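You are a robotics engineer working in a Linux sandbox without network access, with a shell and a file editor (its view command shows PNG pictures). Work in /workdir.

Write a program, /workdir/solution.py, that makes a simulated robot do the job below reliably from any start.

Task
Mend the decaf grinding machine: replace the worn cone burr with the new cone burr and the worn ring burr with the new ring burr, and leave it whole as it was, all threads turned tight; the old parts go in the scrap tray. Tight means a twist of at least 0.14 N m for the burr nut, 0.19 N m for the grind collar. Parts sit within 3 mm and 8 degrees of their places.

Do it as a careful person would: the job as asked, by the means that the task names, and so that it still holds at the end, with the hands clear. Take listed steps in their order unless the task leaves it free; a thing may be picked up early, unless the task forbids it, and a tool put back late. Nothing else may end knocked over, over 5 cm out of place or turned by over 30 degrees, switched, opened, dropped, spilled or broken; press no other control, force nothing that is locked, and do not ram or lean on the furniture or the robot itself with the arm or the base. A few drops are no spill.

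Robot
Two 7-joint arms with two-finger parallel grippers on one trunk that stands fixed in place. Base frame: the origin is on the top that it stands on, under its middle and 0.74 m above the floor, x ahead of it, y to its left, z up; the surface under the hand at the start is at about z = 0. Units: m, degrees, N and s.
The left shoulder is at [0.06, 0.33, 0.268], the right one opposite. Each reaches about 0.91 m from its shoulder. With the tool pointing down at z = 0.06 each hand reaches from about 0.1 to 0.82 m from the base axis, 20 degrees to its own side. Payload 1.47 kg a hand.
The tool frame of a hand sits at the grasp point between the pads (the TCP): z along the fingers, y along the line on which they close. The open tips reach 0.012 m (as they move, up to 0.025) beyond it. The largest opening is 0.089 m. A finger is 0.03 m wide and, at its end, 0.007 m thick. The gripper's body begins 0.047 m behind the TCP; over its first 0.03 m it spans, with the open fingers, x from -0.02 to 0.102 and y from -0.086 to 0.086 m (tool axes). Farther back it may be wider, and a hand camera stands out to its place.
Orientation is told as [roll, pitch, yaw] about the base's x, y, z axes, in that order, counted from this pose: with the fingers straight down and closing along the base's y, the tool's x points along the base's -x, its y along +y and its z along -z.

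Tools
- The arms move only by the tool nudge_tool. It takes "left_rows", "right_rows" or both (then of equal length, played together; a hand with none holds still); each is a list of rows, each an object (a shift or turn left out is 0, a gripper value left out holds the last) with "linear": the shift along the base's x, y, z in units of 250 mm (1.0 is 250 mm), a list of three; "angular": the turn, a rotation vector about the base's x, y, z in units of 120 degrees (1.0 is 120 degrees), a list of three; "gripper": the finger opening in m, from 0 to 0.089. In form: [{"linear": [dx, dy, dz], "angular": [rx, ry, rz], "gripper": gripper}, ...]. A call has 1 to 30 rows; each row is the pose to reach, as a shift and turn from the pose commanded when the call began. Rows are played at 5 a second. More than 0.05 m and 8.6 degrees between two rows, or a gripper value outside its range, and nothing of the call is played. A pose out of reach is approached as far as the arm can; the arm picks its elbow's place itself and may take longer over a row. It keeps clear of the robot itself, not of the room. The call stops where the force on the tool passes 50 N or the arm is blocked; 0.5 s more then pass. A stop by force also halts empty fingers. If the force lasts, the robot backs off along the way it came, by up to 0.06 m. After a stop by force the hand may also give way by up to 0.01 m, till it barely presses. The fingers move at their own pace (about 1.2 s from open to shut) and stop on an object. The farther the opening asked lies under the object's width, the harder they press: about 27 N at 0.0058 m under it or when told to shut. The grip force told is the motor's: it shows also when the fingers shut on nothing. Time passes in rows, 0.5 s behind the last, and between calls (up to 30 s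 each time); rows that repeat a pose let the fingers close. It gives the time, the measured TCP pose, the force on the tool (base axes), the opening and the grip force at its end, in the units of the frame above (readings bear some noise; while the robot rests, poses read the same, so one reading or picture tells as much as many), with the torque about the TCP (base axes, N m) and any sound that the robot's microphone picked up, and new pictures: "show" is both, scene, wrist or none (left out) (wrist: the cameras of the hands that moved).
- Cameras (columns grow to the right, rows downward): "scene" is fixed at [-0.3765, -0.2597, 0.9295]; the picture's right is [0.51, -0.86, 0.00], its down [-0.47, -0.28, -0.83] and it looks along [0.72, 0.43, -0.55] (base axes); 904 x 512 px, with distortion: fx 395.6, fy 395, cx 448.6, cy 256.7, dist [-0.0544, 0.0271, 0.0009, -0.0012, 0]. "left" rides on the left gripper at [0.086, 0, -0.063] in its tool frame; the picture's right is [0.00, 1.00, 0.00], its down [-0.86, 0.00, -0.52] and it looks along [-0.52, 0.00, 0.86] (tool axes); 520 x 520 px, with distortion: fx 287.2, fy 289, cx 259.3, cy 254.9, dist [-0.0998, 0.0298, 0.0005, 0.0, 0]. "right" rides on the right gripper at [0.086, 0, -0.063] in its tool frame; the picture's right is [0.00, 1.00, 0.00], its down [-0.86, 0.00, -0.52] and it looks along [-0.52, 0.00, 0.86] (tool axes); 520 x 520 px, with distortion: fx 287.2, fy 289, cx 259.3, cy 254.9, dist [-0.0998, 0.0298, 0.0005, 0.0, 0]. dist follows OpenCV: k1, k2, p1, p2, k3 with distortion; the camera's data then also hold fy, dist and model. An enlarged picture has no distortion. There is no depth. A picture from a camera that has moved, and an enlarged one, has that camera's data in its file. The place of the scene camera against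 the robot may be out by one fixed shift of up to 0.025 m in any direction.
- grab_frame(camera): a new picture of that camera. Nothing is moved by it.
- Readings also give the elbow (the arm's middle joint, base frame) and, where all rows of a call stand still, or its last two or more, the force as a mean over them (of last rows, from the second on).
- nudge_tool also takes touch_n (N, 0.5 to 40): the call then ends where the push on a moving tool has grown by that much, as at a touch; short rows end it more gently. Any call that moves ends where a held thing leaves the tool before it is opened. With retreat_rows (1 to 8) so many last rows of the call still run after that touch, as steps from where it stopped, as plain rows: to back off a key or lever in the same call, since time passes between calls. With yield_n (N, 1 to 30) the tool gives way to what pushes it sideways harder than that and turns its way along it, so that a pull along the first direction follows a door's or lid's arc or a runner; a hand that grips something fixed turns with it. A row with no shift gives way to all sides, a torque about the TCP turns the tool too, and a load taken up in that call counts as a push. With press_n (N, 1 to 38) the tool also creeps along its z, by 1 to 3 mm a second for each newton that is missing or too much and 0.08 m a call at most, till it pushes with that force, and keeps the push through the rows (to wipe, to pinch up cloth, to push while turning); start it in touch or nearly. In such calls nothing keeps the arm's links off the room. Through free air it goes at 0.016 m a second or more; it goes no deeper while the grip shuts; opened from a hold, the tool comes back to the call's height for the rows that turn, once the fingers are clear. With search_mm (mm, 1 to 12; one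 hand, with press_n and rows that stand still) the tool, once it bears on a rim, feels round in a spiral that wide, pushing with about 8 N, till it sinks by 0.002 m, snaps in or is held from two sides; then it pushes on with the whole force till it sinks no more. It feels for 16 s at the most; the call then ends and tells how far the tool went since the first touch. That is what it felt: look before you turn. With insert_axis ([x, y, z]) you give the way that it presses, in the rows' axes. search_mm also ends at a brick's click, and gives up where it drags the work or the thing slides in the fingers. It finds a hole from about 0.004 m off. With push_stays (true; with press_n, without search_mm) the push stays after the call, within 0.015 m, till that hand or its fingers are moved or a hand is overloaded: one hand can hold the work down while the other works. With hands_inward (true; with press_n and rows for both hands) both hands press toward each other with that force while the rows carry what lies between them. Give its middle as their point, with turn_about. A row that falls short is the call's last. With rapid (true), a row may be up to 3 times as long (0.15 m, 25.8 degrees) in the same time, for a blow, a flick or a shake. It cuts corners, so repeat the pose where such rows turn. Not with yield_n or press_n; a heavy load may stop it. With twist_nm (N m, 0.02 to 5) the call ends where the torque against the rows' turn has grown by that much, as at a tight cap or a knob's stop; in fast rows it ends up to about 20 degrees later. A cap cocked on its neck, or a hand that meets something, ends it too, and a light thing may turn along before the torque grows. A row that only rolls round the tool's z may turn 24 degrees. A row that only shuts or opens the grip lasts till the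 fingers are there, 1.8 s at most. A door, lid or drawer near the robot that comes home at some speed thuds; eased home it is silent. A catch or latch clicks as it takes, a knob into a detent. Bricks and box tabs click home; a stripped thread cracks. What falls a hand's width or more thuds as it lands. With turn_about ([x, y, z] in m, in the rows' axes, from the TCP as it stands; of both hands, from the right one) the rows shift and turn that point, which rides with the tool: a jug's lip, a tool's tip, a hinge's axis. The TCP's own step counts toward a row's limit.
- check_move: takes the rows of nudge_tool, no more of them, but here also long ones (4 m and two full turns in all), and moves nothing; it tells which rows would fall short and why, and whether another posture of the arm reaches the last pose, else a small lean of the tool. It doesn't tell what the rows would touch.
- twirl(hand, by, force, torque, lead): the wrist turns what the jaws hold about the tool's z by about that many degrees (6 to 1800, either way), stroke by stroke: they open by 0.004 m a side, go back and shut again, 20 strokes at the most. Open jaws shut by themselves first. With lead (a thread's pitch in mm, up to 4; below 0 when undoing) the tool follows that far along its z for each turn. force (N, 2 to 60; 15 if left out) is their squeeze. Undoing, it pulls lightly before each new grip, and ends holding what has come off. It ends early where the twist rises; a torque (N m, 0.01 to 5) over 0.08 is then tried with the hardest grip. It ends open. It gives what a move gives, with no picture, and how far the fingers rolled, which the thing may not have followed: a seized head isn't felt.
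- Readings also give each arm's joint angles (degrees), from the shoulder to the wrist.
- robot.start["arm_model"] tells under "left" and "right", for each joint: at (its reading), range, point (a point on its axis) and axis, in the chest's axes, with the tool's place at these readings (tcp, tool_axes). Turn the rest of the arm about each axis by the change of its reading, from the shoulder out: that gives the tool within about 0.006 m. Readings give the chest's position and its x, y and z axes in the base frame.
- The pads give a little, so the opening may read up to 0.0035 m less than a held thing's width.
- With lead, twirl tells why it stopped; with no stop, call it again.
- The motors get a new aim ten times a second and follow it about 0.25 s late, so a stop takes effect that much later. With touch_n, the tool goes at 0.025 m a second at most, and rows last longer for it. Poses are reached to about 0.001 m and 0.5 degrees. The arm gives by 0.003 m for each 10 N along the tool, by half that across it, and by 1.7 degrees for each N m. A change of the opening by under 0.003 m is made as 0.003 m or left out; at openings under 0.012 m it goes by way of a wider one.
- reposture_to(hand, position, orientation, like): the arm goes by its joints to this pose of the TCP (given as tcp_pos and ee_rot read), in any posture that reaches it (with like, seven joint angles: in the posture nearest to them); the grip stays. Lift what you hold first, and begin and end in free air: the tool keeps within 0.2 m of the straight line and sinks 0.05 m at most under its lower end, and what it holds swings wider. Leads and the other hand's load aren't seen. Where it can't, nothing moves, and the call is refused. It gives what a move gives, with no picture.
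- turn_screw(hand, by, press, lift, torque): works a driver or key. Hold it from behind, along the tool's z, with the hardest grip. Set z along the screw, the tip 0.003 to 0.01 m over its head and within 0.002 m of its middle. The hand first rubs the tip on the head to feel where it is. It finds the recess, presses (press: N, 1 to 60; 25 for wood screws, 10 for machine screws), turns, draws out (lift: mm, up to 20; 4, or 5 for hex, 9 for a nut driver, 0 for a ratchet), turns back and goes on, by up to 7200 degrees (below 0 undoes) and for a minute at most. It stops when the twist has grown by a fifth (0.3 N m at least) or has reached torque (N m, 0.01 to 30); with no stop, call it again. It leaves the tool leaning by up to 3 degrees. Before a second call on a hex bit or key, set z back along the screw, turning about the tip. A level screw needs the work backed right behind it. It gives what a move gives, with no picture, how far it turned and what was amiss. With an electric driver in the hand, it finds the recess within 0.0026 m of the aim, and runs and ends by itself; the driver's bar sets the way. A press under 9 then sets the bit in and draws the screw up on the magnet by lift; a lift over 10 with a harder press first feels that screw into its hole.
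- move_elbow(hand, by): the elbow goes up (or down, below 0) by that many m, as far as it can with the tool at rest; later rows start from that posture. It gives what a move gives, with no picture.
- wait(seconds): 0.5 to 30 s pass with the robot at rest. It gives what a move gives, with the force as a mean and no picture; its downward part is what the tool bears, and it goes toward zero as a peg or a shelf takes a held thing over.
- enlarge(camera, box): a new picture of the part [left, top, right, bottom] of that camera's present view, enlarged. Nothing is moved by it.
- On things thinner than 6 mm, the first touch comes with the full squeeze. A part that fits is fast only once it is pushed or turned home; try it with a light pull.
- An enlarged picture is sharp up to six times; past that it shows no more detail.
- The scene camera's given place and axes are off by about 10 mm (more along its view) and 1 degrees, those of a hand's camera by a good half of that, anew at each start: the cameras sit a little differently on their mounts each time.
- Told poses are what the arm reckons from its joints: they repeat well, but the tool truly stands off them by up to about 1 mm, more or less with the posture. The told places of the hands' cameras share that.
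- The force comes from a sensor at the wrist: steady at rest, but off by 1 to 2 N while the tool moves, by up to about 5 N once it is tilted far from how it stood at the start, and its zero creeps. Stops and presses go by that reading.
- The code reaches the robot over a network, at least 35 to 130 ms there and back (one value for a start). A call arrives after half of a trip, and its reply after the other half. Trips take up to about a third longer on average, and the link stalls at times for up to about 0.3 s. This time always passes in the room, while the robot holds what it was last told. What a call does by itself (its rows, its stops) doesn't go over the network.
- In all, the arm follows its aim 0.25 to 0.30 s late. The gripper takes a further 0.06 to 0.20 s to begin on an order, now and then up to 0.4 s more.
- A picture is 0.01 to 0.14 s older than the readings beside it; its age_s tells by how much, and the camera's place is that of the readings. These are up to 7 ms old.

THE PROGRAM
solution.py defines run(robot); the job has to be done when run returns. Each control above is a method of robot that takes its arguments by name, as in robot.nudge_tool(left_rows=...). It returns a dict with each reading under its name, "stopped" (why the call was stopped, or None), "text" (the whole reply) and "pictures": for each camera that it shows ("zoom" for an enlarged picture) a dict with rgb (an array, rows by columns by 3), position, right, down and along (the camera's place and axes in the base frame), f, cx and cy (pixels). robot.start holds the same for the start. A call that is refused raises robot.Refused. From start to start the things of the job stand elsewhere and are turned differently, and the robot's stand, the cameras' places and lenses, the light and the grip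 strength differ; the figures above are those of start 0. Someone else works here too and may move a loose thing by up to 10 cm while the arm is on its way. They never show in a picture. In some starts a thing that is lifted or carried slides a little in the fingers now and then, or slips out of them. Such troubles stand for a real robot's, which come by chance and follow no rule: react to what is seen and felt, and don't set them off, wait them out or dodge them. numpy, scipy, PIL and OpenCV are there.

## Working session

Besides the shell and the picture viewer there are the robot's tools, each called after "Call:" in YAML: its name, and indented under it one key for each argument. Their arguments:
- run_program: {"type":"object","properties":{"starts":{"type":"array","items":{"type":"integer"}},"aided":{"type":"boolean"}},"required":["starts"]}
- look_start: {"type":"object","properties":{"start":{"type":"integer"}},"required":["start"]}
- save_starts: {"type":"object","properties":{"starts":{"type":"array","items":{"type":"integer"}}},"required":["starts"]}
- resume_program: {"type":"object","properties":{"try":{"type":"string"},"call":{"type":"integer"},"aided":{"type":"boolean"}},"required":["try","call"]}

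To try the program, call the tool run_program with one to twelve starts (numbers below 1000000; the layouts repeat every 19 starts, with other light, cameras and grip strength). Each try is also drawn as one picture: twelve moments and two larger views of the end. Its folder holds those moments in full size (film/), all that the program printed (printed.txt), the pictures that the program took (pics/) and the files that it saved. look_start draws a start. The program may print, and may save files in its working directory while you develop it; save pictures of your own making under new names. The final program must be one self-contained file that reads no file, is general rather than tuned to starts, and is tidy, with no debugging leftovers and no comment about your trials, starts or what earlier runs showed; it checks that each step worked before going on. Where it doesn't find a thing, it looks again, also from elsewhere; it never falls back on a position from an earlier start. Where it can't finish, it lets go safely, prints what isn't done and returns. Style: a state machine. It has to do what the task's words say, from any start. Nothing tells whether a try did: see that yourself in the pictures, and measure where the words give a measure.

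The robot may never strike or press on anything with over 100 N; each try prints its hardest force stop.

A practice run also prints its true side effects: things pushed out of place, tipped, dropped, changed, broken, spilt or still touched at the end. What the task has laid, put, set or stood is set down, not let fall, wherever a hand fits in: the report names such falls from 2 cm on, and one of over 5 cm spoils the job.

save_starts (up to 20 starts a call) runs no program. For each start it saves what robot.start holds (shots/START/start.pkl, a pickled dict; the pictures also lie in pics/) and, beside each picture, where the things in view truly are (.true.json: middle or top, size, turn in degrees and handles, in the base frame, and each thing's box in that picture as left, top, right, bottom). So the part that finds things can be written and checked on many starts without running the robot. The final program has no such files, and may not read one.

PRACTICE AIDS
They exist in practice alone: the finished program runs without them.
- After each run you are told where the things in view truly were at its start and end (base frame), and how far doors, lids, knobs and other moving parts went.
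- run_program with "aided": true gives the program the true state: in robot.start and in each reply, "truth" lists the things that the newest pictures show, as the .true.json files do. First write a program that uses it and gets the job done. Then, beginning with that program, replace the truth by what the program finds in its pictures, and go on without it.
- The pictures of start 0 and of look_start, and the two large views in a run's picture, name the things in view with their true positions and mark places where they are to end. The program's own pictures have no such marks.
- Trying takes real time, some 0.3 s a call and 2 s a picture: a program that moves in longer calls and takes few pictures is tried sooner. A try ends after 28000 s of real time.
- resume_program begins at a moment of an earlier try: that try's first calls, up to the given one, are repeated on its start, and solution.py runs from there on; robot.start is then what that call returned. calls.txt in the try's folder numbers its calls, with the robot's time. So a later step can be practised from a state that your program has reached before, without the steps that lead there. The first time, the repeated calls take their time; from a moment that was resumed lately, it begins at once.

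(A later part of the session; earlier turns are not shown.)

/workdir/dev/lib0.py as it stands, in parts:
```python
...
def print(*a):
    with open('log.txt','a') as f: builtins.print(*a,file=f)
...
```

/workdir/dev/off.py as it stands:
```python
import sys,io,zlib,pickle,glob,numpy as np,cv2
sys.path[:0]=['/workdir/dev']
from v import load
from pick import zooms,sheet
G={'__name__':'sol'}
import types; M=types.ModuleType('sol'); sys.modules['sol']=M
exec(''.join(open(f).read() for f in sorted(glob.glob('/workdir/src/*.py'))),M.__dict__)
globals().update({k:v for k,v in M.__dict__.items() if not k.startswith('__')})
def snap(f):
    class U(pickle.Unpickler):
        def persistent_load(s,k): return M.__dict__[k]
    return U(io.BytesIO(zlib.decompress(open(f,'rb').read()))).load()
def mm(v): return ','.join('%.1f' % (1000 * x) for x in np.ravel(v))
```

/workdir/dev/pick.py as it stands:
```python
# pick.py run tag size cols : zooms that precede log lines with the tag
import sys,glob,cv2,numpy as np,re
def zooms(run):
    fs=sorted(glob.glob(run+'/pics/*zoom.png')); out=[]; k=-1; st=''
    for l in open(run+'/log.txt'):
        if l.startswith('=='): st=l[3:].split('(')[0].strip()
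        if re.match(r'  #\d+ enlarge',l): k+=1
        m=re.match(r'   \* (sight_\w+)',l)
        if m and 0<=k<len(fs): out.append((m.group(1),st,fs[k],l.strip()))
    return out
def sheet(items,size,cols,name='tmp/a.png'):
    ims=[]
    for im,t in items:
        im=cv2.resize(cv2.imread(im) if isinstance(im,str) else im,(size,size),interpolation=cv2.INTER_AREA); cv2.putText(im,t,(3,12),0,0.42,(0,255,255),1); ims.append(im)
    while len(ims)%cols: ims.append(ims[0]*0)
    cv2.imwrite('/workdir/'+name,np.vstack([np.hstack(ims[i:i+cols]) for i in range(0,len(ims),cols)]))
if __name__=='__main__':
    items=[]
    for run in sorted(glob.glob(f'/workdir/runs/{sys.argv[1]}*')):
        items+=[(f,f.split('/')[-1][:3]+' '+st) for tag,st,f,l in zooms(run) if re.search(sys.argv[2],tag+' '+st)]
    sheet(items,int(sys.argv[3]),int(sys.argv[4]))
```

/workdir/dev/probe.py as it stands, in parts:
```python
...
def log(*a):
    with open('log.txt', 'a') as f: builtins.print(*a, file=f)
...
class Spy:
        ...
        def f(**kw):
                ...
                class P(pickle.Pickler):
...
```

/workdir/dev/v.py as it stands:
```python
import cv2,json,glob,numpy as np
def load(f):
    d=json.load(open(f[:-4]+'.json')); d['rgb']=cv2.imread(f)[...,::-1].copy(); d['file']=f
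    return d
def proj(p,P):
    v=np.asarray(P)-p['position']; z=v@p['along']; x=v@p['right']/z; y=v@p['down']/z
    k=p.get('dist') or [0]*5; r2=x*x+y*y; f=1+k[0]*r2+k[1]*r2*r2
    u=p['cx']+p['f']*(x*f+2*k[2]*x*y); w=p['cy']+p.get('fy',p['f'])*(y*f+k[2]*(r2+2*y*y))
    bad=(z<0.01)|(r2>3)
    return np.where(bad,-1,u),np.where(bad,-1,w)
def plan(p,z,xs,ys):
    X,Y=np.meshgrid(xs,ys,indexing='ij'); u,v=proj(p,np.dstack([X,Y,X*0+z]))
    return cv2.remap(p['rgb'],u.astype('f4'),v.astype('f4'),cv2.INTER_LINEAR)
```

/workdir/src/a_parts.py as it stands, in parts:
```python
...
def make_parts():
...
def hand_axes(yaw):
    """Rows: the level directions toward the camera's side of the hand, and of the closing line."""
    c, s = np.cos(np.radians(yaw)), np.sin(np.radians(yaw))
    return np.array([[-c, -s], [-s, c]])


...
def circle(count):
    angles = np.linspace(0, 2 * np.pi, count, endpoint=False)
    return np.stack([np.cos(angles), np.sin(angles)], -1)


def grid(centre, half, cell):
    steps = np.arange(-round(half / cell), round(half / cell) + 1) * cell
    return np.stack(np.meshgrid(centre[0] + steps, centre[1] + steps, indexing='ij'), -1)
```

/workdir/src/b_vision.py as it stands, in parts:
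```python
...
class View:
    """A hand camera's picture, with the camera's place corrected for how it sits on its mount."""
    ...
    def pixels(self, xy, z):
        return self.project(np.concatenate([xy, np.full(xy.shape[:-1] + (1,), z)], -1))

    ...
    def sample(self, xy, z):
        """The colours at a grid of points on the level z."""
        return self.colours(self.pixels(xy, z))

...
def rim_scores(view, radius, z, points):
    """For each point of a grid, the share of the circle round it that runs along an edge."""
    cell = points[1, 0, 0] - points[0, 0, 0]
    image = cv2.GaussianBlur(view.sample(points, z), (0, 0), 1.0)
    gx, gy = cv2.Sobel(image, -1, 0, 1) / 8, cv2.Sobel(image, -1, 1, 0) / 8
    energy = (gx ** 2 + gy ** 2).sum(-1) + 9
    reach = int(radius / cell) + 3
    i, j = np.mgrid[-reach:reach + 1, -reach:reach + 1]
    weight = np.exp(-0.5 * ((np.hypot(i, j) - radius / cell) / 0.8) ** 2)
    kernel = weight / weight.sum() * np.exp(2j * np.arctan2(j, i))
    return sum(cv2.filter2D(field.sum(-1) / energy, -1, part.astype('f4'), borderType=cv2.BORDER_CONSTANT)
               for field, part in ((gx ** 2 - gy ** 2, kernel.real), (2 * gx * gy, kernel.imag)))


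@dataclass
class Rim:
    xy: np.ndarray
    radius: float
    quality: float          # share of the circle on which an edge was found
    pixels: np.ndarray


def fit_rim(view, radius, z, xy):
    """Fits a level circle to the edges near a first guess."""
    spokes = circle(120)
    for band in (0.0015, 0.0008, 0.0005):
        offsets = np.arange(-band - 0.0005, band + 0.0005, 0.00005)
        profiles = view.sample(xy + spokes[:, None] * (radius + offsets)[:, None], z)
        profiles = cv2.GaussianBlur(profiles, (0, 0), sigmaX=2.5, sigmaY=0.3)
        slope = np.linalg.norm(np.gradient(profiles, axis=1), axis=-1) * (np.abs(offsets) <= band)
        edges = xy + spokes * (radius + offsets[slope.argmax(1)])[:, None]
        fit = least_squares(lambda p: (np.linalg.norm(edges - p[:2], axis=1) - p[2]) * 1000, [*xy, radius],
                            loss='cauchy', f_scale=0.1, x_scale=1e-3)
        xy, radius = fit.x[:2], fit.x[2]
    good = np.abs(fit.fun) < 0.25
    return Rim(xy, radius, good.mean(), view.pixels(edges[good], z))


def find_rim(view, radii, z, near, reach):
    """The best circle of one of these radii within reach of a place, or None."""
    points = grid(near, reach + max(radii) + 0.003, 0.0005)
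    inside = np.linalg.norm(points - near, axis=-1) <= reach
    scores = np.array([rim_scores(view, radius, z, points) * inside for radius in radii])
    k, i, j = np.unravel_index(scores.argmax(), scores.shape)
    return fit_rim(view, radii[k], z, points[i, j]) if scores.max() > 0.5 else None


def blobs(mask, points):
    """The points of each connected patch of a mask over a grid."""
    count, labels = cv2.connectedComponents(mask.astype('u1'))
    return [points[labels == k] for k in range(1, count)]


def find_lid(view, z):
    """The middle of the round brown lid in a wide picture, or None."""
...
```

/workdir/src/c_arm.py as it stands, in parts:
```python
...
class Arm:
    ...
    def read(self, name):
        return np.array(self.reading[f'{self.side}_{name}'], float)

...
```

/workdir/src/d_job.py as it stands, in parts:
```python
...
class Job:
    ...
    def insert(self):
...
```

View /workdir/tmp/a.png

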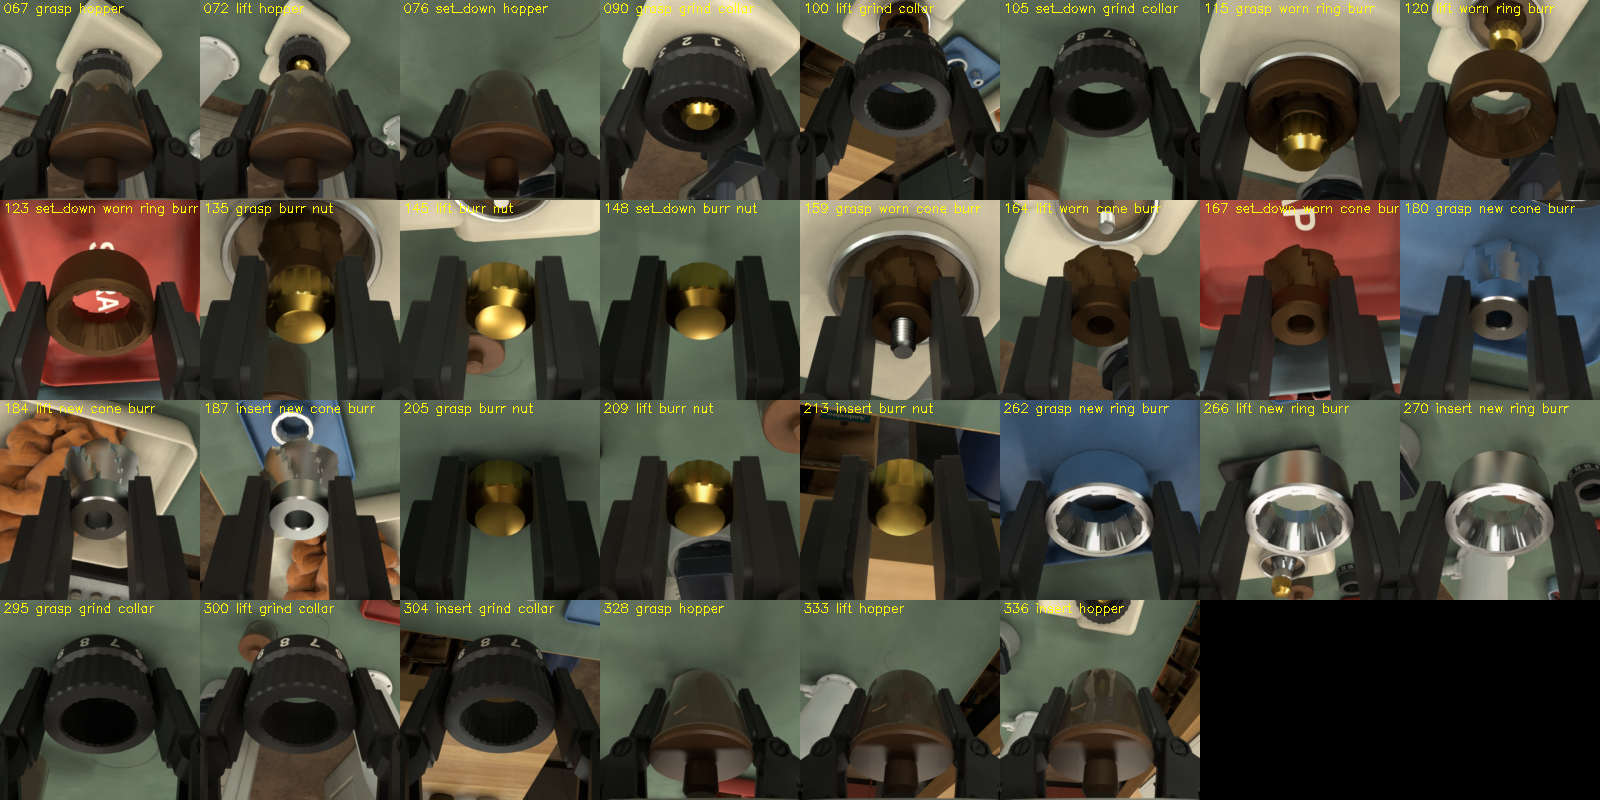

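```bash
cd /workdir; grep -n -A14 "== grasp hopper" runs/022_start13/log.txt | cut -c1-260; cat runs/022_start13/printed.txt | tail -5; grep -n -A8 "== grasp hopper" runs/021_start13/log.txt | cut -c1-200 | head -30; tail -12 runs/022_start13/calls.txt | cut -c1-200
```

```text
68:== grasp hopper (after call 48, 66s)
69-  #49 70s mv r  p=99.2,-38.4,330.3 r=0.2,0.0,173.7 F=-0.4,0.0,0.4 Tz=0.0 g=88.8 
70-  #50 enlarge r
71-   * sight_machine None axis=170.8,-47.7 
72-  #51 71s mv r  p=170.5,-47.6,330.8 r=0.1,-0.2,173.7 F=-0.2,0.0,0.1 Tz=0.01 g=84.0 
73-  #52 72s mv r  p=170.3,-48.1,267.3 r=0.1,0.0,173.7 F=-0.1,-0.3,0.0 Tz=0.0 g=84.0 
74-  #53 76s mv r {'touch_n': 4} p=170.8,-47.8,205.5 r=0.1,0.0,173.7 F=-0.2,0.1,0.0 Tz=0.0 g=84.0 
75-  #54 77s mv r  p=170.8,-47.9,205.6 r=0.1,0.0,173.7 F=-0.1,-0.3,0.7 Tz=0.01 g=60.0 
76-  #55 enlarge r
77-   * sight_held hopper None true x,y=0.2,0.1 hold=38.6 tilt=0
78-== lift hopper (after call 55, 77s)
79-  #56 80s mv r {'touch_n': 5} p=170.4,-47.8,211.4 r=0.1,0.0,173.7 F=-0.1,0.1,-0.4 Tz=0.0 g=60.0 
80-  #57 82s mv r {'touch_n': 5} p=170.2,-48.0,241.6 r=0.1,0.0,173.7 F=0.0,0.1,-0.7 Tz=-0.01 g=60.0 
81-  #58 83s mv r  p=170.3,-47.7,250.1 r=0.1,0.0,173.7 F=-0.8,-0.6,2.2 Tz=-0.03 g=59.5 
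82-  #59 enlarge r
not done: the hopper was dropped
50 69.7 s enlarge
51 70.7 s nudge_tool
52 71.9 s nudge_tool
53 75.7 s nudge_tool
54 77.3 s nudge_tool
55 77.3 s enlarge
56 79.7 s nudge_tool
57 82.3 s nudge_tool
58 83.1 s nudge_tool
59 83.2 s enlarge
60 84.2 s nudge_tool
61 84.3 s grab_frame
```

```bash
cd /workdir; sed -n '/== insert burr nut/,/== grasp new ring/p' runs/022_start3/log.txt | grep -v enlarge | cut -c1-200 | tail -22; sed -n '/== insert grind collar/,$p' runs/022_start3/log.txt | grep -v enlarge | cut -c1-200 | head -22; python3 dev/pick.py 022_start3 'sight_machine' 300 5
```

```text
  #201 687s mv r {'touch_n': 3.0} p=234.1,156.3,200.8 r=-0.1,-0.2,10.0 F=0.3,-0.6,1.3 Tz=0.0 g=19.6 stopped in row 10 (right hand): TOUCH
  #202 688s mv r  p=234.0,156.0,205.7 r=0.4,0.0,10.0 F=0.5,-0.4,0.3 Tz=-0.01 g=19.6 
  #203 689s mv r  p=235.4,156.0,205.8 r=0.4,0.0,10.0 F=0.2,-0.1,0.5 Tz=-0.01 g=19.6 
  #204 692s mv r {'touch_n': 3.0} p=235.1,156.5,198.7 r=0.3,0.0,10.0 F=-0.5,0.8,0.3 Tz=-0.02 g=19.6 stopped in row 11 (right hand): TOUCH
== screw burr nut (after call 204, 692s)
  #205 696s mv r {'press_n': 4} p=235.3,156.6,198.4 r=-0.3,0.1,-160.1 F=-2.1,0.7,4.4 Tz=0.02 g=19.6 
  #206 698s mv r {'press_n': 4} p=235.2,156.5,198.4 r=0.1,-0.2,130.1 F=-0.4,2.8,3.3 Tz=0.0 g=19.6 
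  #207 762s twirl r {'by': 720, 'force': 30, 'lead': 1.25, 'torque': 0.21000000000000002} p=235.0,156.9,197.4 r=-0.5,0.1,-50.1 F=0.0,-0.7,0.8 Tz=0.0 g=30.0  fingers rolled: 720.0 strokes: 6
  #208 816s twirl r {'by': 720, 'force': 30, 'lead': 1.25, 'torque': 0.21000000000000002} p=235.3,157.0,196.0 r=-1.0,-0.1,-50.9 F=0.0,-0.1,0.8 Tz=0.0 g=30.7  fingers rolled: 720.0 strokes: 6
  #209 864s twirl r {'by': 720, 'force': 30, 'lead': 1.25, 'torque': 0.21000000000000002} p=235.5,156.9,195.5 r=-1.0,1.0,-1.0 F=0.2,-0.2,0.7 Tz=0.0 g=30.0 the twist at the wrist rose to the torque ask
  #210 868s mv r  p=234.9,157.4,191.5 r=0.0,0.0,-109.8 F=0.9,-0.1,0.7 Tz=0.0 g=30.0 
  #211 869s mv r  p=235.3,156.9,191.1 r=0.1,0.1,-109.9 F=2.8,-1.2,0.9 Tz=-0.01 g=20.8 
  #212 878s mv r {'twist_nm': 0.18000000000000002} p=235.2,156.8,190.8 r=0.1,0.1,-124.8 F=0.0,-0.9,1.2 Tz=0.01 g=20.4 
  #213 879s wait r {'seconds': 0.5} p=235.2,156.8,190.8 r=0.1,0.1,-124.9 F=0.4,-0.8,0.9 Tz=-0.06 g=20.4 
  #214 880s mv r  p=235.2,156.8,190.8 r=0.0,0.1,-124.9 F=0.3,-0.5,0.8 Tz=-0.01 g=43.7 
== confirm burr nut (after call 214, 880s)
  #215 881s mv r  p=235.3,156.9,212.1 r=0.1,0.1,-124.9 F=0.4,0.0,0.5 Tz=0.01 g=43.7 
  #216 883s mv r  p=235.4,157.1,212.1 r=0.0,0.1,-124.9 F=0.4,-0.2,0.7 Tz=0.0 g=0.0 
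  #217 886s mv r {'touch_n': 3} p=235.2,157.0,203.0 r=0.1,0.1,-124.9 F=0.4,-0.3,1.6 Tz=0.0 g=0.0 stopped in row 13 (right hand): TOUCH
  #218 887s mv r  p=235.0,156.6,250.5 r=0.0,0.1,-124.9 F=0.5,-0.1,1.0 Tz=-0.01 g=43.7 
  #219 892s mv r  p=259.2,-520.6,419.6 r=-0.3,0.1,-179.9 F=0.1,-0.2,0.5 Tz=-0.01 g=43.9 
== grasp new ring burr (after call 219, 892s)
== insert grind collar (after call 263, 962s)
  #264 968s mv r  p=307.5,151.7,263.8 r=0.0,0.0,0.2 F=0.4,-0.3,-0.9 Tz=0.0 g=62.4 
  #265 969s mv r  p=308.0,169.0,264.4 r=-0.1,0.2,10.3 F=0.5,-0.4,-1.0 Tz=0.0 g=62.4 
   * sight_machine None axis=234.7,157.0 [true 308.0,169.0,253.0 tilt 0]
   * sight_held grind collar None true x,y=0.0,0.0 hold=29.4 tilt=0
  #268 970s mv r  p=234.4,156.7,264.3 r=-0.1,0.2,10.2 F=0.8,-0.6,-1.0 Tz=-0.01 g=62.4 
  #269 973s mv r  p=234.4,157.2,188.7 r=-0.1,0.2,10.2 F=0.3,-0.5,-1.2 Tz=-0.02 g=62.4 
  #270 976s mv r {'touch_n': 3.0} p=234.7,156.7,178.2 r=-0.2,0.2,10.2 F=0.2,-0.6,0.8 Tz=-0.03 g=62.4 stopped in row 13 (right hand): TOUCH
== screw grind collar (after call 270, 976s)
  #271 980s mv r {'press_n': 4} p=235.0,156.7,177.3 r=-0.2,-0.1,-159.5 F=0.8,-3.6,1.7 Tz=0.04 g=62.4 
  #272 982s mv r {'press_n': 4} p=234.9,156.7,176.9 r=0.0,0.3,130.1 F=0.8,-3.3,1.8 Tz=0.04 g=62.4 
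  #273 1032s twirl r {'by': 720, 'force': 30, 'lead': 2.0, 'torque': 0.26} p=234.9,156.2,173.4 r=-0.6,-0.2,129.9 F=0.0,-0.6,0.5 Tz=0.0 g=78.0  fingers rolled: 720.0 strokes: 5
  #274 1056s twirl r {'by': 720, 'force': 30, 'lead': 2.0, 'torque': 0.26} p=235.0,157.0,172.9 r=0.0,0.5,-105.5 F=0.2,-0.7,0.8 Tz=0.0 g=77.2 the twist at the wrist rose to the torque asked for fingers
  #275 1057s mv r  p=234.9,157.4,172.8 r=0.0,0.2,-109.6 F=-0.1,-0.4,0.8 Tz=0.0 g=77.2 
  #276 1058s mv r  p=235.0,157.0,172.5 r=0.0,0.2,-109.7 F=-0.3,-0.4,0.6 Tz=0.0 g=62.4 
  #277 1060s mv r {'twist_nm': 0.23} p=235.0,157.1,172.5 r=0.0,0.2,-110.6 F=-0.3,-0.3,0.7 Tz=-0.1 g=62.4 stopped in row 4 (right hand): the torque grew by the amount asked
  #278 1061s wait r {'seconds': 0.5} p=235.0,157.1,172.5 r=0.0,0.2,-110.6 F=-0.1,-0.2,0.7 Tz=-0.13 g=62.4 
  #279 1062s mv r  p=235.0,157.1,172.4 r=0.0,0.2,-110.0 F=-0.1,-0.5,0.4 Tz=-0.01 g=87.1 
== confirm grind collar (after call 279, 1062s)
  #280 1063s mv r  p=234.6,157.1,211.2 r=0.0,0.3,-110.1 F=0.2,-0.6,0.9 Tz=0.0 g=87.1 
  #281 1065s mv r  p=234.5,156.8,210.3 r=-0.1,0.1,-110.1 F=0.3,-0.4,1.1 Tz=-0.01 g=44.4 
  #282 1068s mv r {'touch_n': 3} p=234.4,157.0,202.6 r=-0.1,0.0,-110.1 F=0.0,-0.5,1.3 Tz=-0.01 g=44.4 stopped in row 11 (right hand): TOUCH
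```

View /workdir/tmp/a.png

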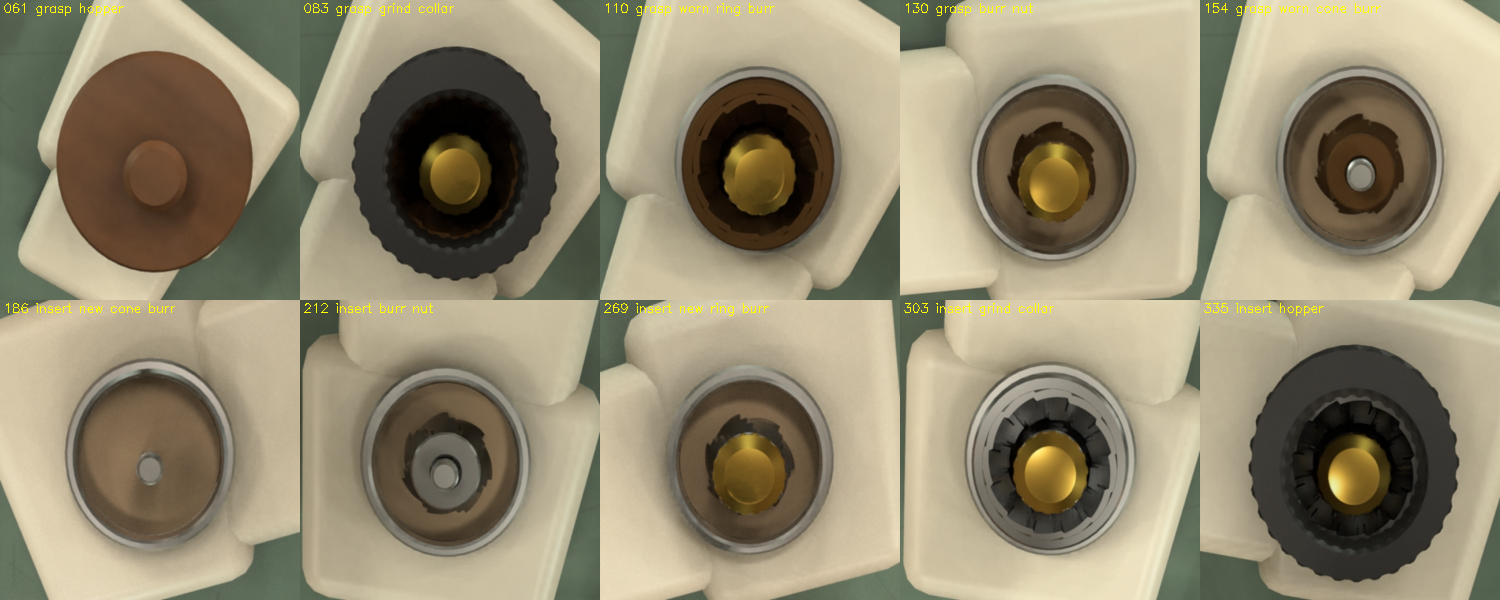

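```bash
cd /workdir; tail -8 runs/022_start13/log.txt | cut -c1-260; ls runs/022_start13/pics | tail -8; python3 - <<'E'
import sys; sys.path.insert(0,'dev')
from off import *
import glob
fs=sorted(glob.glob('runs/022_start13/pics/*.png'))[-5:]
sheet([(f,f.split('/')[-1]) for f in fs],300,5,'tmp/b.png')
E
```

```text
== set_down hopper (after call 59, 83s)
   * choose_parking 264.0,128.0 yaw -90.0
  #60 84s mv r  p=172.0,-45.4,257.0 r=0.2,0.1,174.9 F=-0.5,-0.7,5.2 Tz=0.01 g=24.7 stopped in row 2 (right hand): the held thing left the tool
!! Dropped 
== recover hopper (after call 60, 84s)
!! Failure the hopper was dropped
== give_up hopper (after call 60, 84s)
  #61 grab_frame r
061_zoom.json
061_zoom.png
068_zoom.json
068_zoom.png
073_zoom.json
073_zoom.png
075_right.json
075_right.png
```

View /workdir/tmp/b.png

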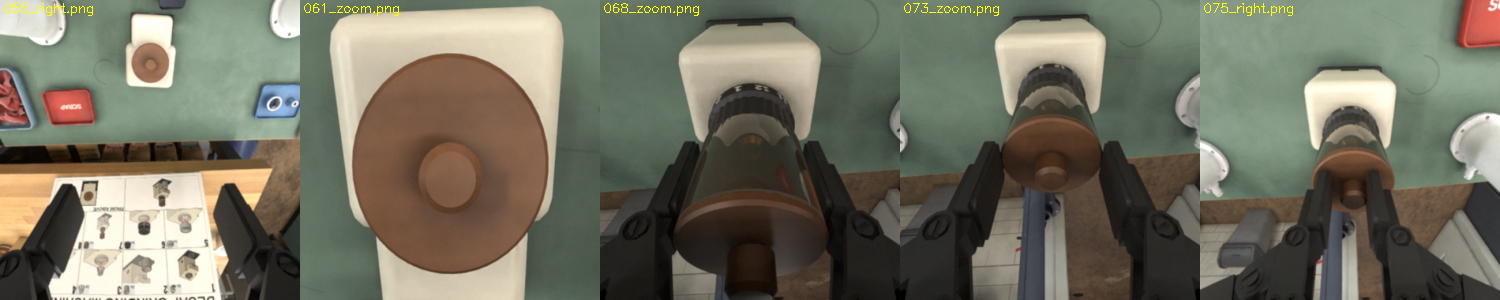

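```bash
cd /workdir; cp -r src tmp/src_v1; python3 - <<'E'
import re
s=open('src/b_vision.py').read()
a=s.index('@dataclass\nclass Rim:'); b=s.index('def blobs(')
s=s[:a]+'''@dataclass
class Rim:
    xy: np.ndarray
    z: float
    radius: float
    quality: float          # share of the circle on which an edge was found
    pixels: np.ndarray


def fit_rim(view, radius, z, xy):
    """Fits a level circle to the edges near a first guess."""
    spokes = circle(120)
    for band in (0.001, 0.0006, 0.0004):
        offsets = np.arange(-band - 0.0005, band + 0.0005, 0.00005)
        profiles = view.sample(xy + spokes[:, None] * (radius + offsets)[:, None], z)
        profiles = cv2.GaussianBlur(profiles, (0, 0), sigmaX=2.5, sigmaY=0.3)
        slope = np.linalg.norm(np.gradient(profiles, axis=1), axis=-1) * (np.abs(offsets) <= band)
        edges = xy + spokes * (radius + offsets[slope.argmax(1)])[:, None]
        fit = least_squares(lambda p: (np.linalg.norm(edges - p[:2], axis=1) - p[2]) * 1000, [*xy, radius],
                            loss='cauchy', f_scale=0.1, x_scale=1e-3)
        xy, radius = fit.x[:2], fit.x[2]
    good = np.abs(fit.fun) < 0.2
    return Rim(xy, z, radius, good.mean(), view.pixels(edges[good], z))


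def find_rim(view, patterns, near, reach, avoid=(), least=0.45):
    """Looks within reach of a place for the best of some patterns, and fits its first circle.

    A pattern is a set of level circles on one axis, each as (radius, z). The discs in avoid,
    each as (xy, radius), are left out. Gives None where no pattern scores enough.
    """
    points = grid(near, reach + np.max(patterns, axis=(0, 1))[0] + 0.003, 0.0005)
    inside = np.linalg.norm(points - near, axis=-1) <= reach
    for xy, radius in avoid:
        inside &= np.linalg.norm(points - xy, axis=-1) > radius
    scores = np.array([np.mean([rim_scores(view, radius, z, points) for radius, z in pattern], axis=0) * inside
                       for pattern in patterns])
    k, i, j = np.unravel_index(scores.argmax(), scores.shape)
    rim = fit_rim(view, *patterns[k][0], points[i, j]) if scores.max() > least else None
    if rim: rim.score = scores.max()
    return rim


'''+s[b:]
open('src/b_vision.py','w').write(s)
E
cat > dev/t1.py <<'E'
from off import *
for run in ('022_start3','022_start7'):
    j=snap(sorted(glob.glob(f'/workdir/runs/{run}/snap*'))[0])
    for tag,st,f,l in zooms('/workdir/runs/'+run):
        side='left' if 'new' in st else 'right'
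        v=View(load(f),j.arms[side].mount,j.arms[side].white)
        if tag=='sight_machine':
            seat=((0.02545,0.150),(0.0272,0.150),(0.028,0.149)); nut=((0.0071,0.179),(0.0102,0.174)); shaft=((0.0034,0.174),)
            if st=='grasp hopper': P=[((0.0301,0.231),)]
            elif st in('grasp grind collar','insert hopper'): P=[nut+((0.0205,0.179),),((0.0205,0.179),),nut[::-1]]
            elif st in('grasp worn cone burr','insert new cone burr','insert burr nut'): P=[shaft+seat,seat]
            else: P=[nut+seat,seat,nut[::-1]]
            print(run,st,'|',*[(lambda r:f'{mm(r.xy)} r{r.radius*1e3:.2f} q{r.quality:.2f} s{r.score:.2f} |' if r else 'None |')(find_rim(v,[p],j.axis,0.01,least=0.1)) for p in P])
E
cd dev; python3 t1.py; cat v.py
```

```text
022_start3 grasp hopper | 234.8,156.7 r30.03 q1.00 s0.94 |
022_start3 grasp grind collar | 234.8,156.7 r7.07 q1.00 s0.74 | 234.7,156.6 r20.53 q0.86 s0.58 | 234.6,156.5 r10.34 q0.78 s0.84 |
022_start3 grasp worn ring burr | 235.4,155.4 r7.05 q0.86 s0.71 | 234.9,155.4 r25.74 q0.87 s0.84 | 235.4,155.4 r10.62 q0.81 s0.51 |
022_start3 grasp burr nut | 235.4,155.6 r7.04 q0.99 s0.80 | 235.3,155.5 r25.42 q1.00 s0.87 | 235.3,155.5 r10.54 q0.73 s0.72 |
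022_start3 grasp worn cone burr | 236.1,155.7 r4.20 q1.00 s0.82 | 235.8,155.5 r25.53 q1.00 s0.84 |
022_start3 insert new cone burr | 233.7,156.6 r3.43 q0.67 s0.83 | 235.2,156.6 r25.72 q0.56 s0.84 |
022_start3 insert burr nut | 235.1,155.5 r3.04 q0.95 s0.83 | 235.5,156.1 r24.89 q0.73 s0.85 |
022_start3 insert new ring burr | 233.3,158.2 r7.06 q0.88 s0.66 | 232.3,156.9 r25.86 q0.42 s0.81 | 233.3,158.2 r10.55 q0.78 s0.54 |
022_start3 insert grind collar | 234.7,157.5 r7.09 q1.00 s0.84 | 235.0,157.5 r25.79 q0.97 s0.87 | 234.6,157.5 r10.69 q0.86 s0.83 |
022_start3 insert hopper | 234.7,157.5 r7.10 q1.00 s0.78 | 234.8,157.5 r20.61 q0.98 s0.68 | 234.8,157.3 r10.36 q0.72 s0.85 |
022_start7 grasp hopper | 285.4,88.7 r30.03 q1.00 s0.96 |
022_start7 grasp grind collar | 285.4,88.5 r6.99 q1.00 s0.88 | 285.5,88.5 r20.42 q0.99 s0.79 | 285.6,88.5 r10.19 q0.61 s0.93 |
import cv2,json,glob,numpy as np
def load(f):
    d=json.load(open(f[:-4]+'.json')); d['rgb']=cv2.imread(f)[...,::-1].copy(); d['file']=f
    return d
def proj(p,P):
    v=np.asarray(P)-p['position']; z=v@p['along']; x=v@p['right']/z; y=v@p['down']/z
    k=p.get('dist') or [0]*5; r2=x*x+y*y; f=1+k[0]*r2+k[1]*r2*r2
    u=p['cx']+p['f']*(x*f+2*k[2]*x*y); w=p['cy']+p.get('fy',p['f'])*(y*f+k[2]*(r2+2*y*y))
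    bad=(z<0.01)|(r2>3)
    return np.where(bad,-1,u),np.where(bad,-1,w)
def plan(p,z,xs,ys):
    X,Y=np.meshgrid(xs,ys,indexing='ij'); u,v=proj(p,np.dstack([X,Y,X*0+z]))
    return cv2.remap(p['rgb'],u.astype('f4'),v.astype('f4'),cv2.INTER_LINEAR)
```

```bash
cd /workdir/dev; cat > t2.py <<'E'
from off import *
run='022_start3'
j=snap(sorted(glob.glob(f'/workdir/runs/{run}/snap*'))[0]); items=[]
for tag,st,f,l in zooms('/workdir/runs/'+run):
    side='left' if 'new' in st else 'right'
    v=View(load(f),j.arms[side].mount,j.arms[side].white)
    if tag=='sight_machine' and st in('grasp worn cone burr','insert new cone burr','insert burr nut'):
        c=np.array([0.235,0.156]); print(st,mm(v.position))
        for z,h in((0.174,0.008),(0.150,0.031)):
            im=v.sample(grid(c,h,h/250),z).clip(0,255).astype('u1')[...,::-1]
            items.append((np.ascontiguousarray(im),st+f' z{z} half{h}'))
sheet(items[::2]+items[1::2],500,3)
E
python3 t2.py
```

```text
grasp worn cone burr 246.2,162.7,328.9
insert new cone burr 230.5,145.4,320.3
insert burr nut 222.0,156.1,329.1
```

View /workdir/tmp/a.png

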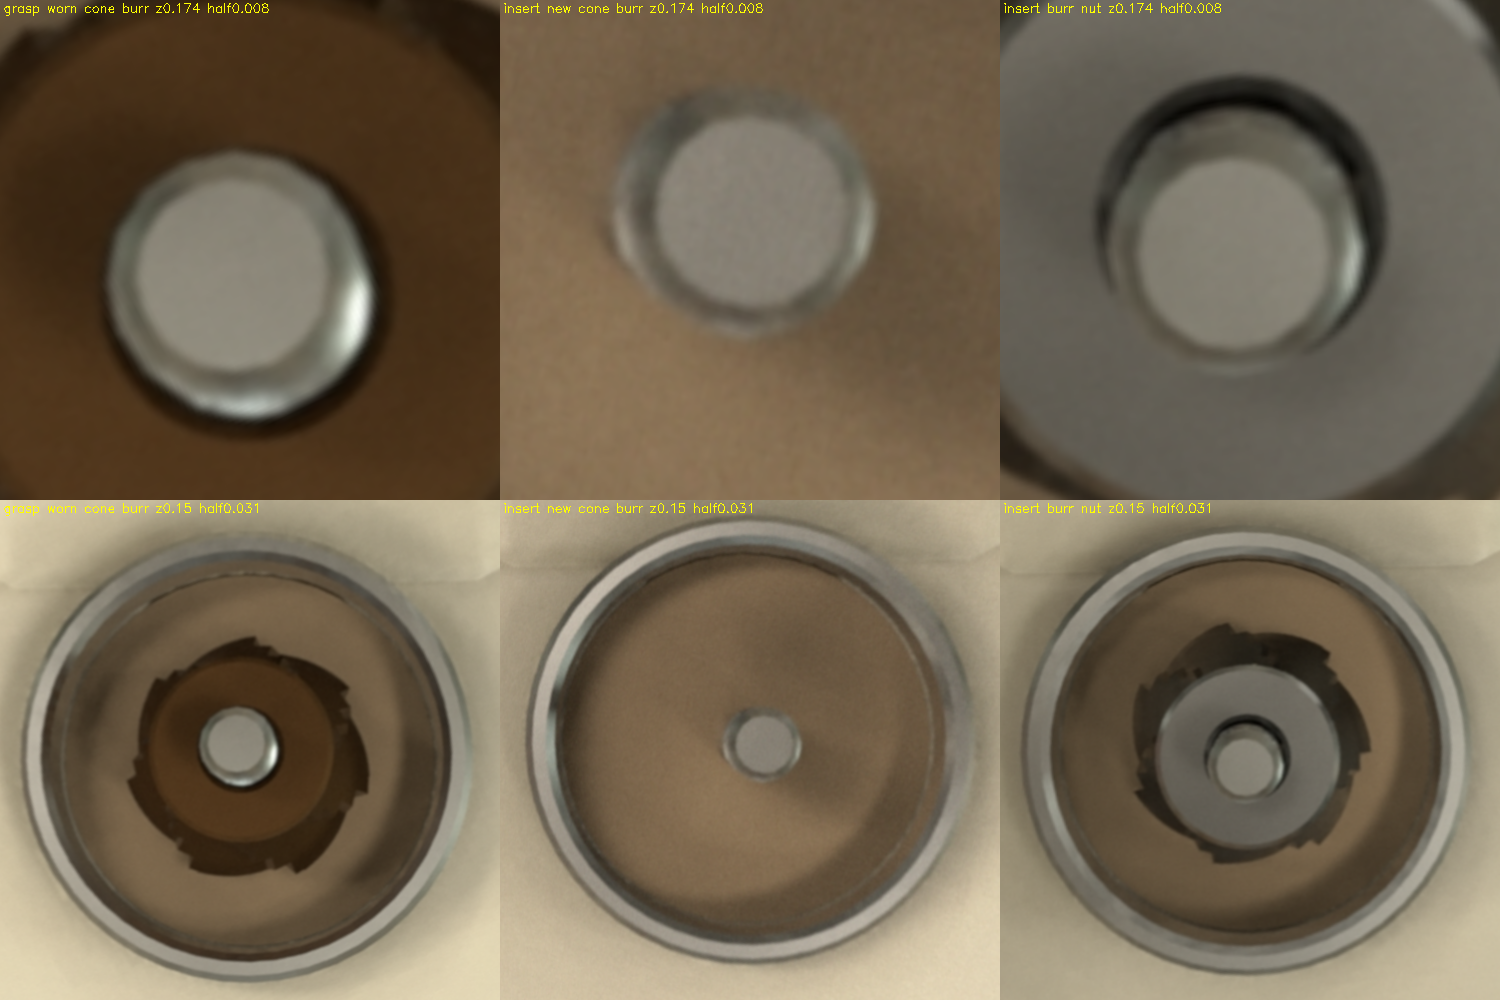

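```bash
cd /workdir; python3 - <<'E'
s=open('src/b_vision.py').read()
s=s.replace("for band in (0.001, 0.0006, 0.0004):\n        offsets = np.arange(-band - 0.0005, band + 0.0005, 0.00005)","offsets = np.arange(-0.0015, 0.0015, 0.00004)\n    for band in (0.0004, 0.0003, 0.0003):")
s=s.replace("* (np.abs(offsets) <= band)\n        edges = xy + spokes * (radius + offsets[slope.argmax(1)])[:, None]",
"\n        peaks = (slope >= np.roll(slope, 1, 1)) & (slope >= np.roll(slope, -1, 1))\n        nearest = (np.sqrt(slope) * peaks * np.exp(-0.5 * (offsets / band) ** 2)).argmax(1)\n        edges = xy + spokes * (radius + offsets[nearest])[:, None]").replace("axis=-1) \n","axis=-1)\n")
s=s.replace("+ 0.003, 0.0005)","+ 0.003, 0.0005 if reach > 0.015 else 0.00025)").replace("(gx ** 2 + gy ** 2).sum(-1) + 9","(gx ** 2 + gy ** 2).sum(-1) + (6000 * cell) ** 2")
s=s.replace("np.abs(fit.fun) < 0.2","np.abs(fit.fun) < 0.15")
open('src/b_vision.py','w').write(s)
E
cd dev; sed -i 's/shaft=((0.0034,0.174),)/shaft=((0.00305,0.174),)/; s/seat=((0.02545,0.150),(0.0272,0.150),(0.028,0.149))/seat=((0.0272,0.150),(0.0255,0.150),)/; s/(0.0102,0.174)/(0.0104,0.174)/' t1.py; python3 t1.py
```

```text
022_start3 grasp hopper | 234.8,156.7 r30.03 q1.00 s0.97 |
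022_start3 grasp grind collar | 234.8,156.7 r7.07 q1.00 s0.82 | 234.7,156.6 r20.54 q0.91 s0.65 | 234.6,156.5 r10.32 q0.79 s0.92 |
022_start3 grasp worn ring burr | 235.4,155.4 r7.05 q0.97 s0.77 | 235.3,155.5 r27.14 q0.93 s0.88 | 235.4,155.4 r10.63 q0.75 s0.66 |
022_start3 grasp burr nut | 235.4,155.6 r7.04 q0.99 s0.88 | 235.3,155.5 r27.14 q1.00 s0.95 | 235.4,155.5 r10.54 q0.72 s0.82 |
022_start3 grasp worn cone burr | 235.8,155.4 r3.04 q1.00 s0.91 | 235.8,155.5 r27.24 q0.95 s0.92 |
022_start3 insert new cone burr | 233.8,156.0 r3.03 q1.00 s0.88 | 233.7,156.1 r27.16 q0.95 s0.89 |
022_start3 insert burr nut | 235.1,155.5 r3.04 q1.00 s0.90 | 235.1,155.5 r27.17 q1.00 s0.90 |
022_start3 insert new ring burr | 233.3,158.2 r7.06 q0.96 s0.73 | 233.3,158.2 r27.13 q0.93 s0.76 | 233.3,158.2 r10.57 q0.78 s0.70 |
022_start3 insert grind collar | 234.6,157.5 r7.09 q1.00 s0.91 | 234.7,157.5 r27.28 q1.00 s0.95 | 234.6,157.5 r10.69 q0.75 s0.87 |
022_start3 insert hopper | 234.7,157.5 r7.10 q1.00 s0.86 | 234.8,157.5 r20.61 q0.99 s0.74 | 234.8,157.4 r10.32 q0.75 s0.93 |
022_start7 grasp hopper | 285.4,88.7 r30.03 q1.00 s0.98 |
022_start7 grasp grind collar | 285.4,88.5 r6.99 q1.00 s0.91 | 285.5,88.5 r20.42 q0.99 s0.85 | 285.3,88.5 r10.37 q0.76 s0.95 |
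```

```bash
cd /workdir/dev; cat > t3.py <<'E'
from off import *
import re,json
R={'hopper':((0.0301,0.064),),'grind collar':((0.0205,0.036),(0.0287,0.036)),'burr nut':((0.0071,0.015),),'ring':((0.0231,0.022),),'cone':((0.0098,0.024),(0.0045,0.024))}
for run in ('022_start3','022_start7','022_start13'):
    j=snap(sorted(glob.glob(f'/workdir/runs/{run}/snap*'))[0]); P=make_parts()
    L=open(f'/workdir/runs/{run}/log.txt').read().split('\n'); poses=[]
    for l in L:
        m=re.search(r' p=(\S+) r=(\S+)',l)
        if m: last=(np.array(eval(m.group(1)))/1000,eval(m.group(2))[2])
        if '* sight_held' in l: poses.append(last)
    for (tag,st,f,l),(p,yaw) in zip([z for z in zooms('/workdir/runs/'+run) if z[0]=='sight_held'],poses):
        side='left' if 'new' in st else 'right'; name=st.split(' ',1)[1]; part=P[name]
        v=View(load(f),j.arms[side].mount,j.arms[side].white)
        rims=R.get(name) or R[name.split()[1]]
        foot=p[2]-part.hold
        r=find_rim(v,[[(a,foot+h-d) for a,h in rims] for d in np.arange(-0.003,0.016,0.0015)],p[:2],0.014,least=0.1)
        top=foot+rims[0][1]; c=v.position
        xy=c[:2]+(r.xy-c[:2])*(c[2]-top)/(c[2]-r.z)
        print(f'{st:26s} level {1000*(top-r.z):5.1f} app {mm(hand_axes(yaw)@(xy-p[:2])):10s} r{r.radius*1e3*(c[2]-top)/(c[2]-r.z):.2f} q{r.quality:.2f} s{r.score:.2f}',l.split('None')[1])
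E
python3 t3.py
```

```text
grasp hopper               level   0.0 app -4.7,-0.3  r30.34 q0.83 s0.69  true x,y=-0.7,-0.6 hold=39.1 tilt=0
lift hopper                level   0.0 app -4.6,-0.1  r30.30 q0.82 s0.70  true x,y=-0.4,-0.8 hold=39.0 tilt=0
set_down hopper            level   0.0 app -5.1,0.0   r30.56 q0.68 s0.67  true x,y=-0.4,-0.5 hold=39.0 tilt=0
grasp grind collar         level   0.0 app -0.9,-0.6  r20.65 q0.59 s0.58  true x,y=0.0,-1.2 hold=29.1 tilt=0
lift grind collar          level   9.0 app 9.8,0.2    r17.87 q0.77 s0.77  true x,y=-0.7,0.9 hold=38.5 tilt=0
set_down grind collar      level  10.5 app 10.4,-0.1  r17.49 q0.51 s0.65  true x,y=-0.5,-0.4 hold=39.0 tilt=0
grasp worn ring burr       level  -1.5 app -2.3,0.0   r23.44 q0.88 s0.70  true x,y=-0.9,-0.1 hold=34.5 tilt=0
lift worn ring burr        level  -3.0 app -0.8,-0.1  r24.10 q0.75 s0.83  true x,y=-1.2,-1.0 hold=34.4 tilt=0
set_down worn ring burr    level  -3.0 app -0.7,-0.1  r24.00 q0.75 s0.81  true x,y=-0.3,0.4 hold=34.7 tilt=0
grasp burr nut             level   1.5 app -1.6,-0.1  r7.07 q0.94 s0.85  true x,y=-2.1,-0.5 hold=27.0 tilt=0
lift burr nut              level   1.5 app -0.0,0.2   r7.07 q0.93 s0.87  true x,y=0.6,-0.6 hold=26.5 tilt=1
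set_down burr nut          level   1.5 app -1.0,-0.4  r7.11 q1.00 s0.83  true x,y=-0.5,-0.7 hold=27.3 tilt=1
grasp worn cone burr       level  -1.5 app -2.3,-0.4  r10.05 q0.72 s0.48  true x,y=-1.3,-0.8 hold=41.7 tilt=0
lift worn cone burr        level   0.0 app -2.2,-0.5  r10.04 q0.83 s0.78  true x,y=-1.7,-1.1 hold=41.3 tilt=0
set_down worn cone burr    level  -1.5 app -1.8,0.2   r10.05 q0.82 s0.78  true x,y=-0.6,0.5 hold=41.5 tilt=0
grasp new cone burr        level  -3.0 app -1.6,0.4   r10.20 q0.82 s0.71  true x,y=1.3,0.4 hold=41.1 tilt=0
lift new cone burr         level  -1.5 app -1.1,-0.0  r10.08 q0.89 s0.55  true x,y=1.3,-0.5 hold=41.3 tilt=0
insert new cone burr       level  -3.0 app -0.5,0.6   r10.18 q0.82 s0.79  true x,y=2.0,0.2 hold=41.6 tilt=0
grasp burr nut             level   1.5 app 0.5,-0.4   r7.08 q0.97 s0.84  true x,y=-0.4,-0.9 hold=27.5 tilt=0
lift burr nut              level   1.5 app 0.6,-0.7   r7.07 q0.97 s0.80  true x,y=-0.4,-1.1 hold=27.6 tilt=0
insert burr nut            level   0.0 app 1.2,0.3    r7.08 q0.97 s0.77  true x,y=2.1,0.8 hold=26.9 tilt=0
grasp new ring burr        level   0.0 app -2.8,-1.2  r23.48 q0.96 s0.94  true x,y=-1.0,-0.2 hold=34.3 tilt=0
lift new ring burr         level   0.0 app -2.5,-1.2  r23.40 q0.87 s0.86  true x,y=-1.1,0.3 hold=34.0 tilt=0
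insert new ring burr       level   0.0 app -2.5,-1.3  r23.32 q0.82 s0.81  true x,y=-1.5,-0.3 hold=34.4 tilt=0
grasp grind collar         level   0.0 app -2.4,-0.9  r20.91 q0.71 s0.74  true x,y=0.1,-1.5 hold=29.1 tilt=0
lift grind collar          level   0.0 app -1.8,-0.7  r20.90 q0.67 s0.66  true x,y=0.1,-1.0 hold=28.8 tilt=0
insert grind collar        level   0.0 app -3.0,0.1   r20.83 q0.62 s0.70  true x,y=0.0,0.0 hold=29.4 tilt=0
grasp hopper               level   0.0 app -6.1,-0.2  r30.62 q0.79 s0.64  true x,y=0.1,-0.3 hold=39.1 tilt=0
lift hopper                level   0.0 app -5.6,-0.1  r30.49 q0.78 s0.68  true x,y=-1.2,0.2 hold=39.7 tilt=0
insert hopper              level   0.0 app -5.9,-0.6  r30.49 q0.69 s0.65  true x,y=-0.3,-0.3 hold=39.6 tilt=0
grasp hopper               level   1.5 app -1.2,0.4   r29.48 q0.84 s0.72  true x,y=0.3,-0.4 hold=39.1 tilt=0
lift hopper                level   1.5 app -1.6,0.2   r29.57 q0.83 s0.70  true x,y=-0.1,-0.1 hold=39.4 tilt=0
set_down hopper            level   0.0 app -3.0,-0.3  r29.76 q0.88 s0.61  true x,y=0.1,0.2 hold=39.3 tilt=0
grasp grind collar         level   1.5 app 0.4,0.0    r20.54 q0.94 s0.83  true x,y=1.9,0.4 hold=28.9 tilt=0
lift grind collar          level   1.5 app 0.0,-0.4   r20.29 q0.76 s0.66  true x,y=-0.2,-0.1 hold=29.5 tilt=1
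grasp hopper               level   0.0 app -1.0,0.2   r30.23 q0.62 s0.57  true x,y=0.2,0.1 hold=38.6 tilt=0
lift hopper                level  10.5 app 25.9,-5.9  r23.48 q0.51 s0.17  true x,y=0.7,0.2 hold=83.1 tilt=0
```

```bash
cd /workdir/dev; cat > t4.py <<'E'
from off import *
import re,json
items=[]
run='022_start3'
j=snap(sorted(glob.glob(f'/workdir/runs/{run}/snap*'))[0]); P=make_parts()
for tag,st,f,l in zooms('/workdir/runs/'+run):
    if tag!='sight_part': continue
    side='left' if 'new' in st else 'right'; name=st.split(' ',1)[1]; part=P[name]
    v=View(load(f),j.arms[side].mount,j.arms[side].white)
    xy=np.array(eval(l.split()[2]))/1000; z=part.foot+part.rims[0][1]
    h=part.radius+0.005
    im=v.sample(grid(xy,h,h/200),z).clip(0,255).astype('u1')[...,::-1]
    items.append((np.ascontiguousarray(im),st))
    rs=np.arange(0.002,part.radius+0.002,0.00025); pts=grid(xy,part.radius+0.006,0.00025); n=len(pts)//2
    sc=np.array([rim_scores(v,r,z,pts)[n-3:n+4,n-3:n+4].max() for r in rs])
    print(st,mm(v.position),[f'{r*1000:.2f}:{s:.2f}' for r,s,a,b in zip(rs[1:-1],sc[1:-1],sc[:-2],sc[2:]) if s>a and s>=b and s>0.55])
sheet(items,320,5)
E
python3 t4.py
```

```text
grasp new cone burr 304.0,397.2,305.6 ['3.50:0.89', '4.75:0.90', '10.50:0.95', '15.00:0.68']
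grasp burr nut 300.5,-25.7,315.4 ['7.25:0.96', '10.25:0.91']
grasp new ring burr 302.5,353.7,193.5 ['11.00:0.64', '12.50:0.79', '18.50:0.84', '19.75:0.62', '23.50:0.96']
grasp grind collar 307.3,-150.8,313.8 ['19.00:0.55', '20.50:0.81', '28.00:0.81', '28.50:0.77', '29.75:0.89']
grasp hopper 188.2,-77.7,314.5 ['7.50:0.96', '8.50:0.66', '9.50:0.86', '10.25:0.75', '30.25:0.98']
```

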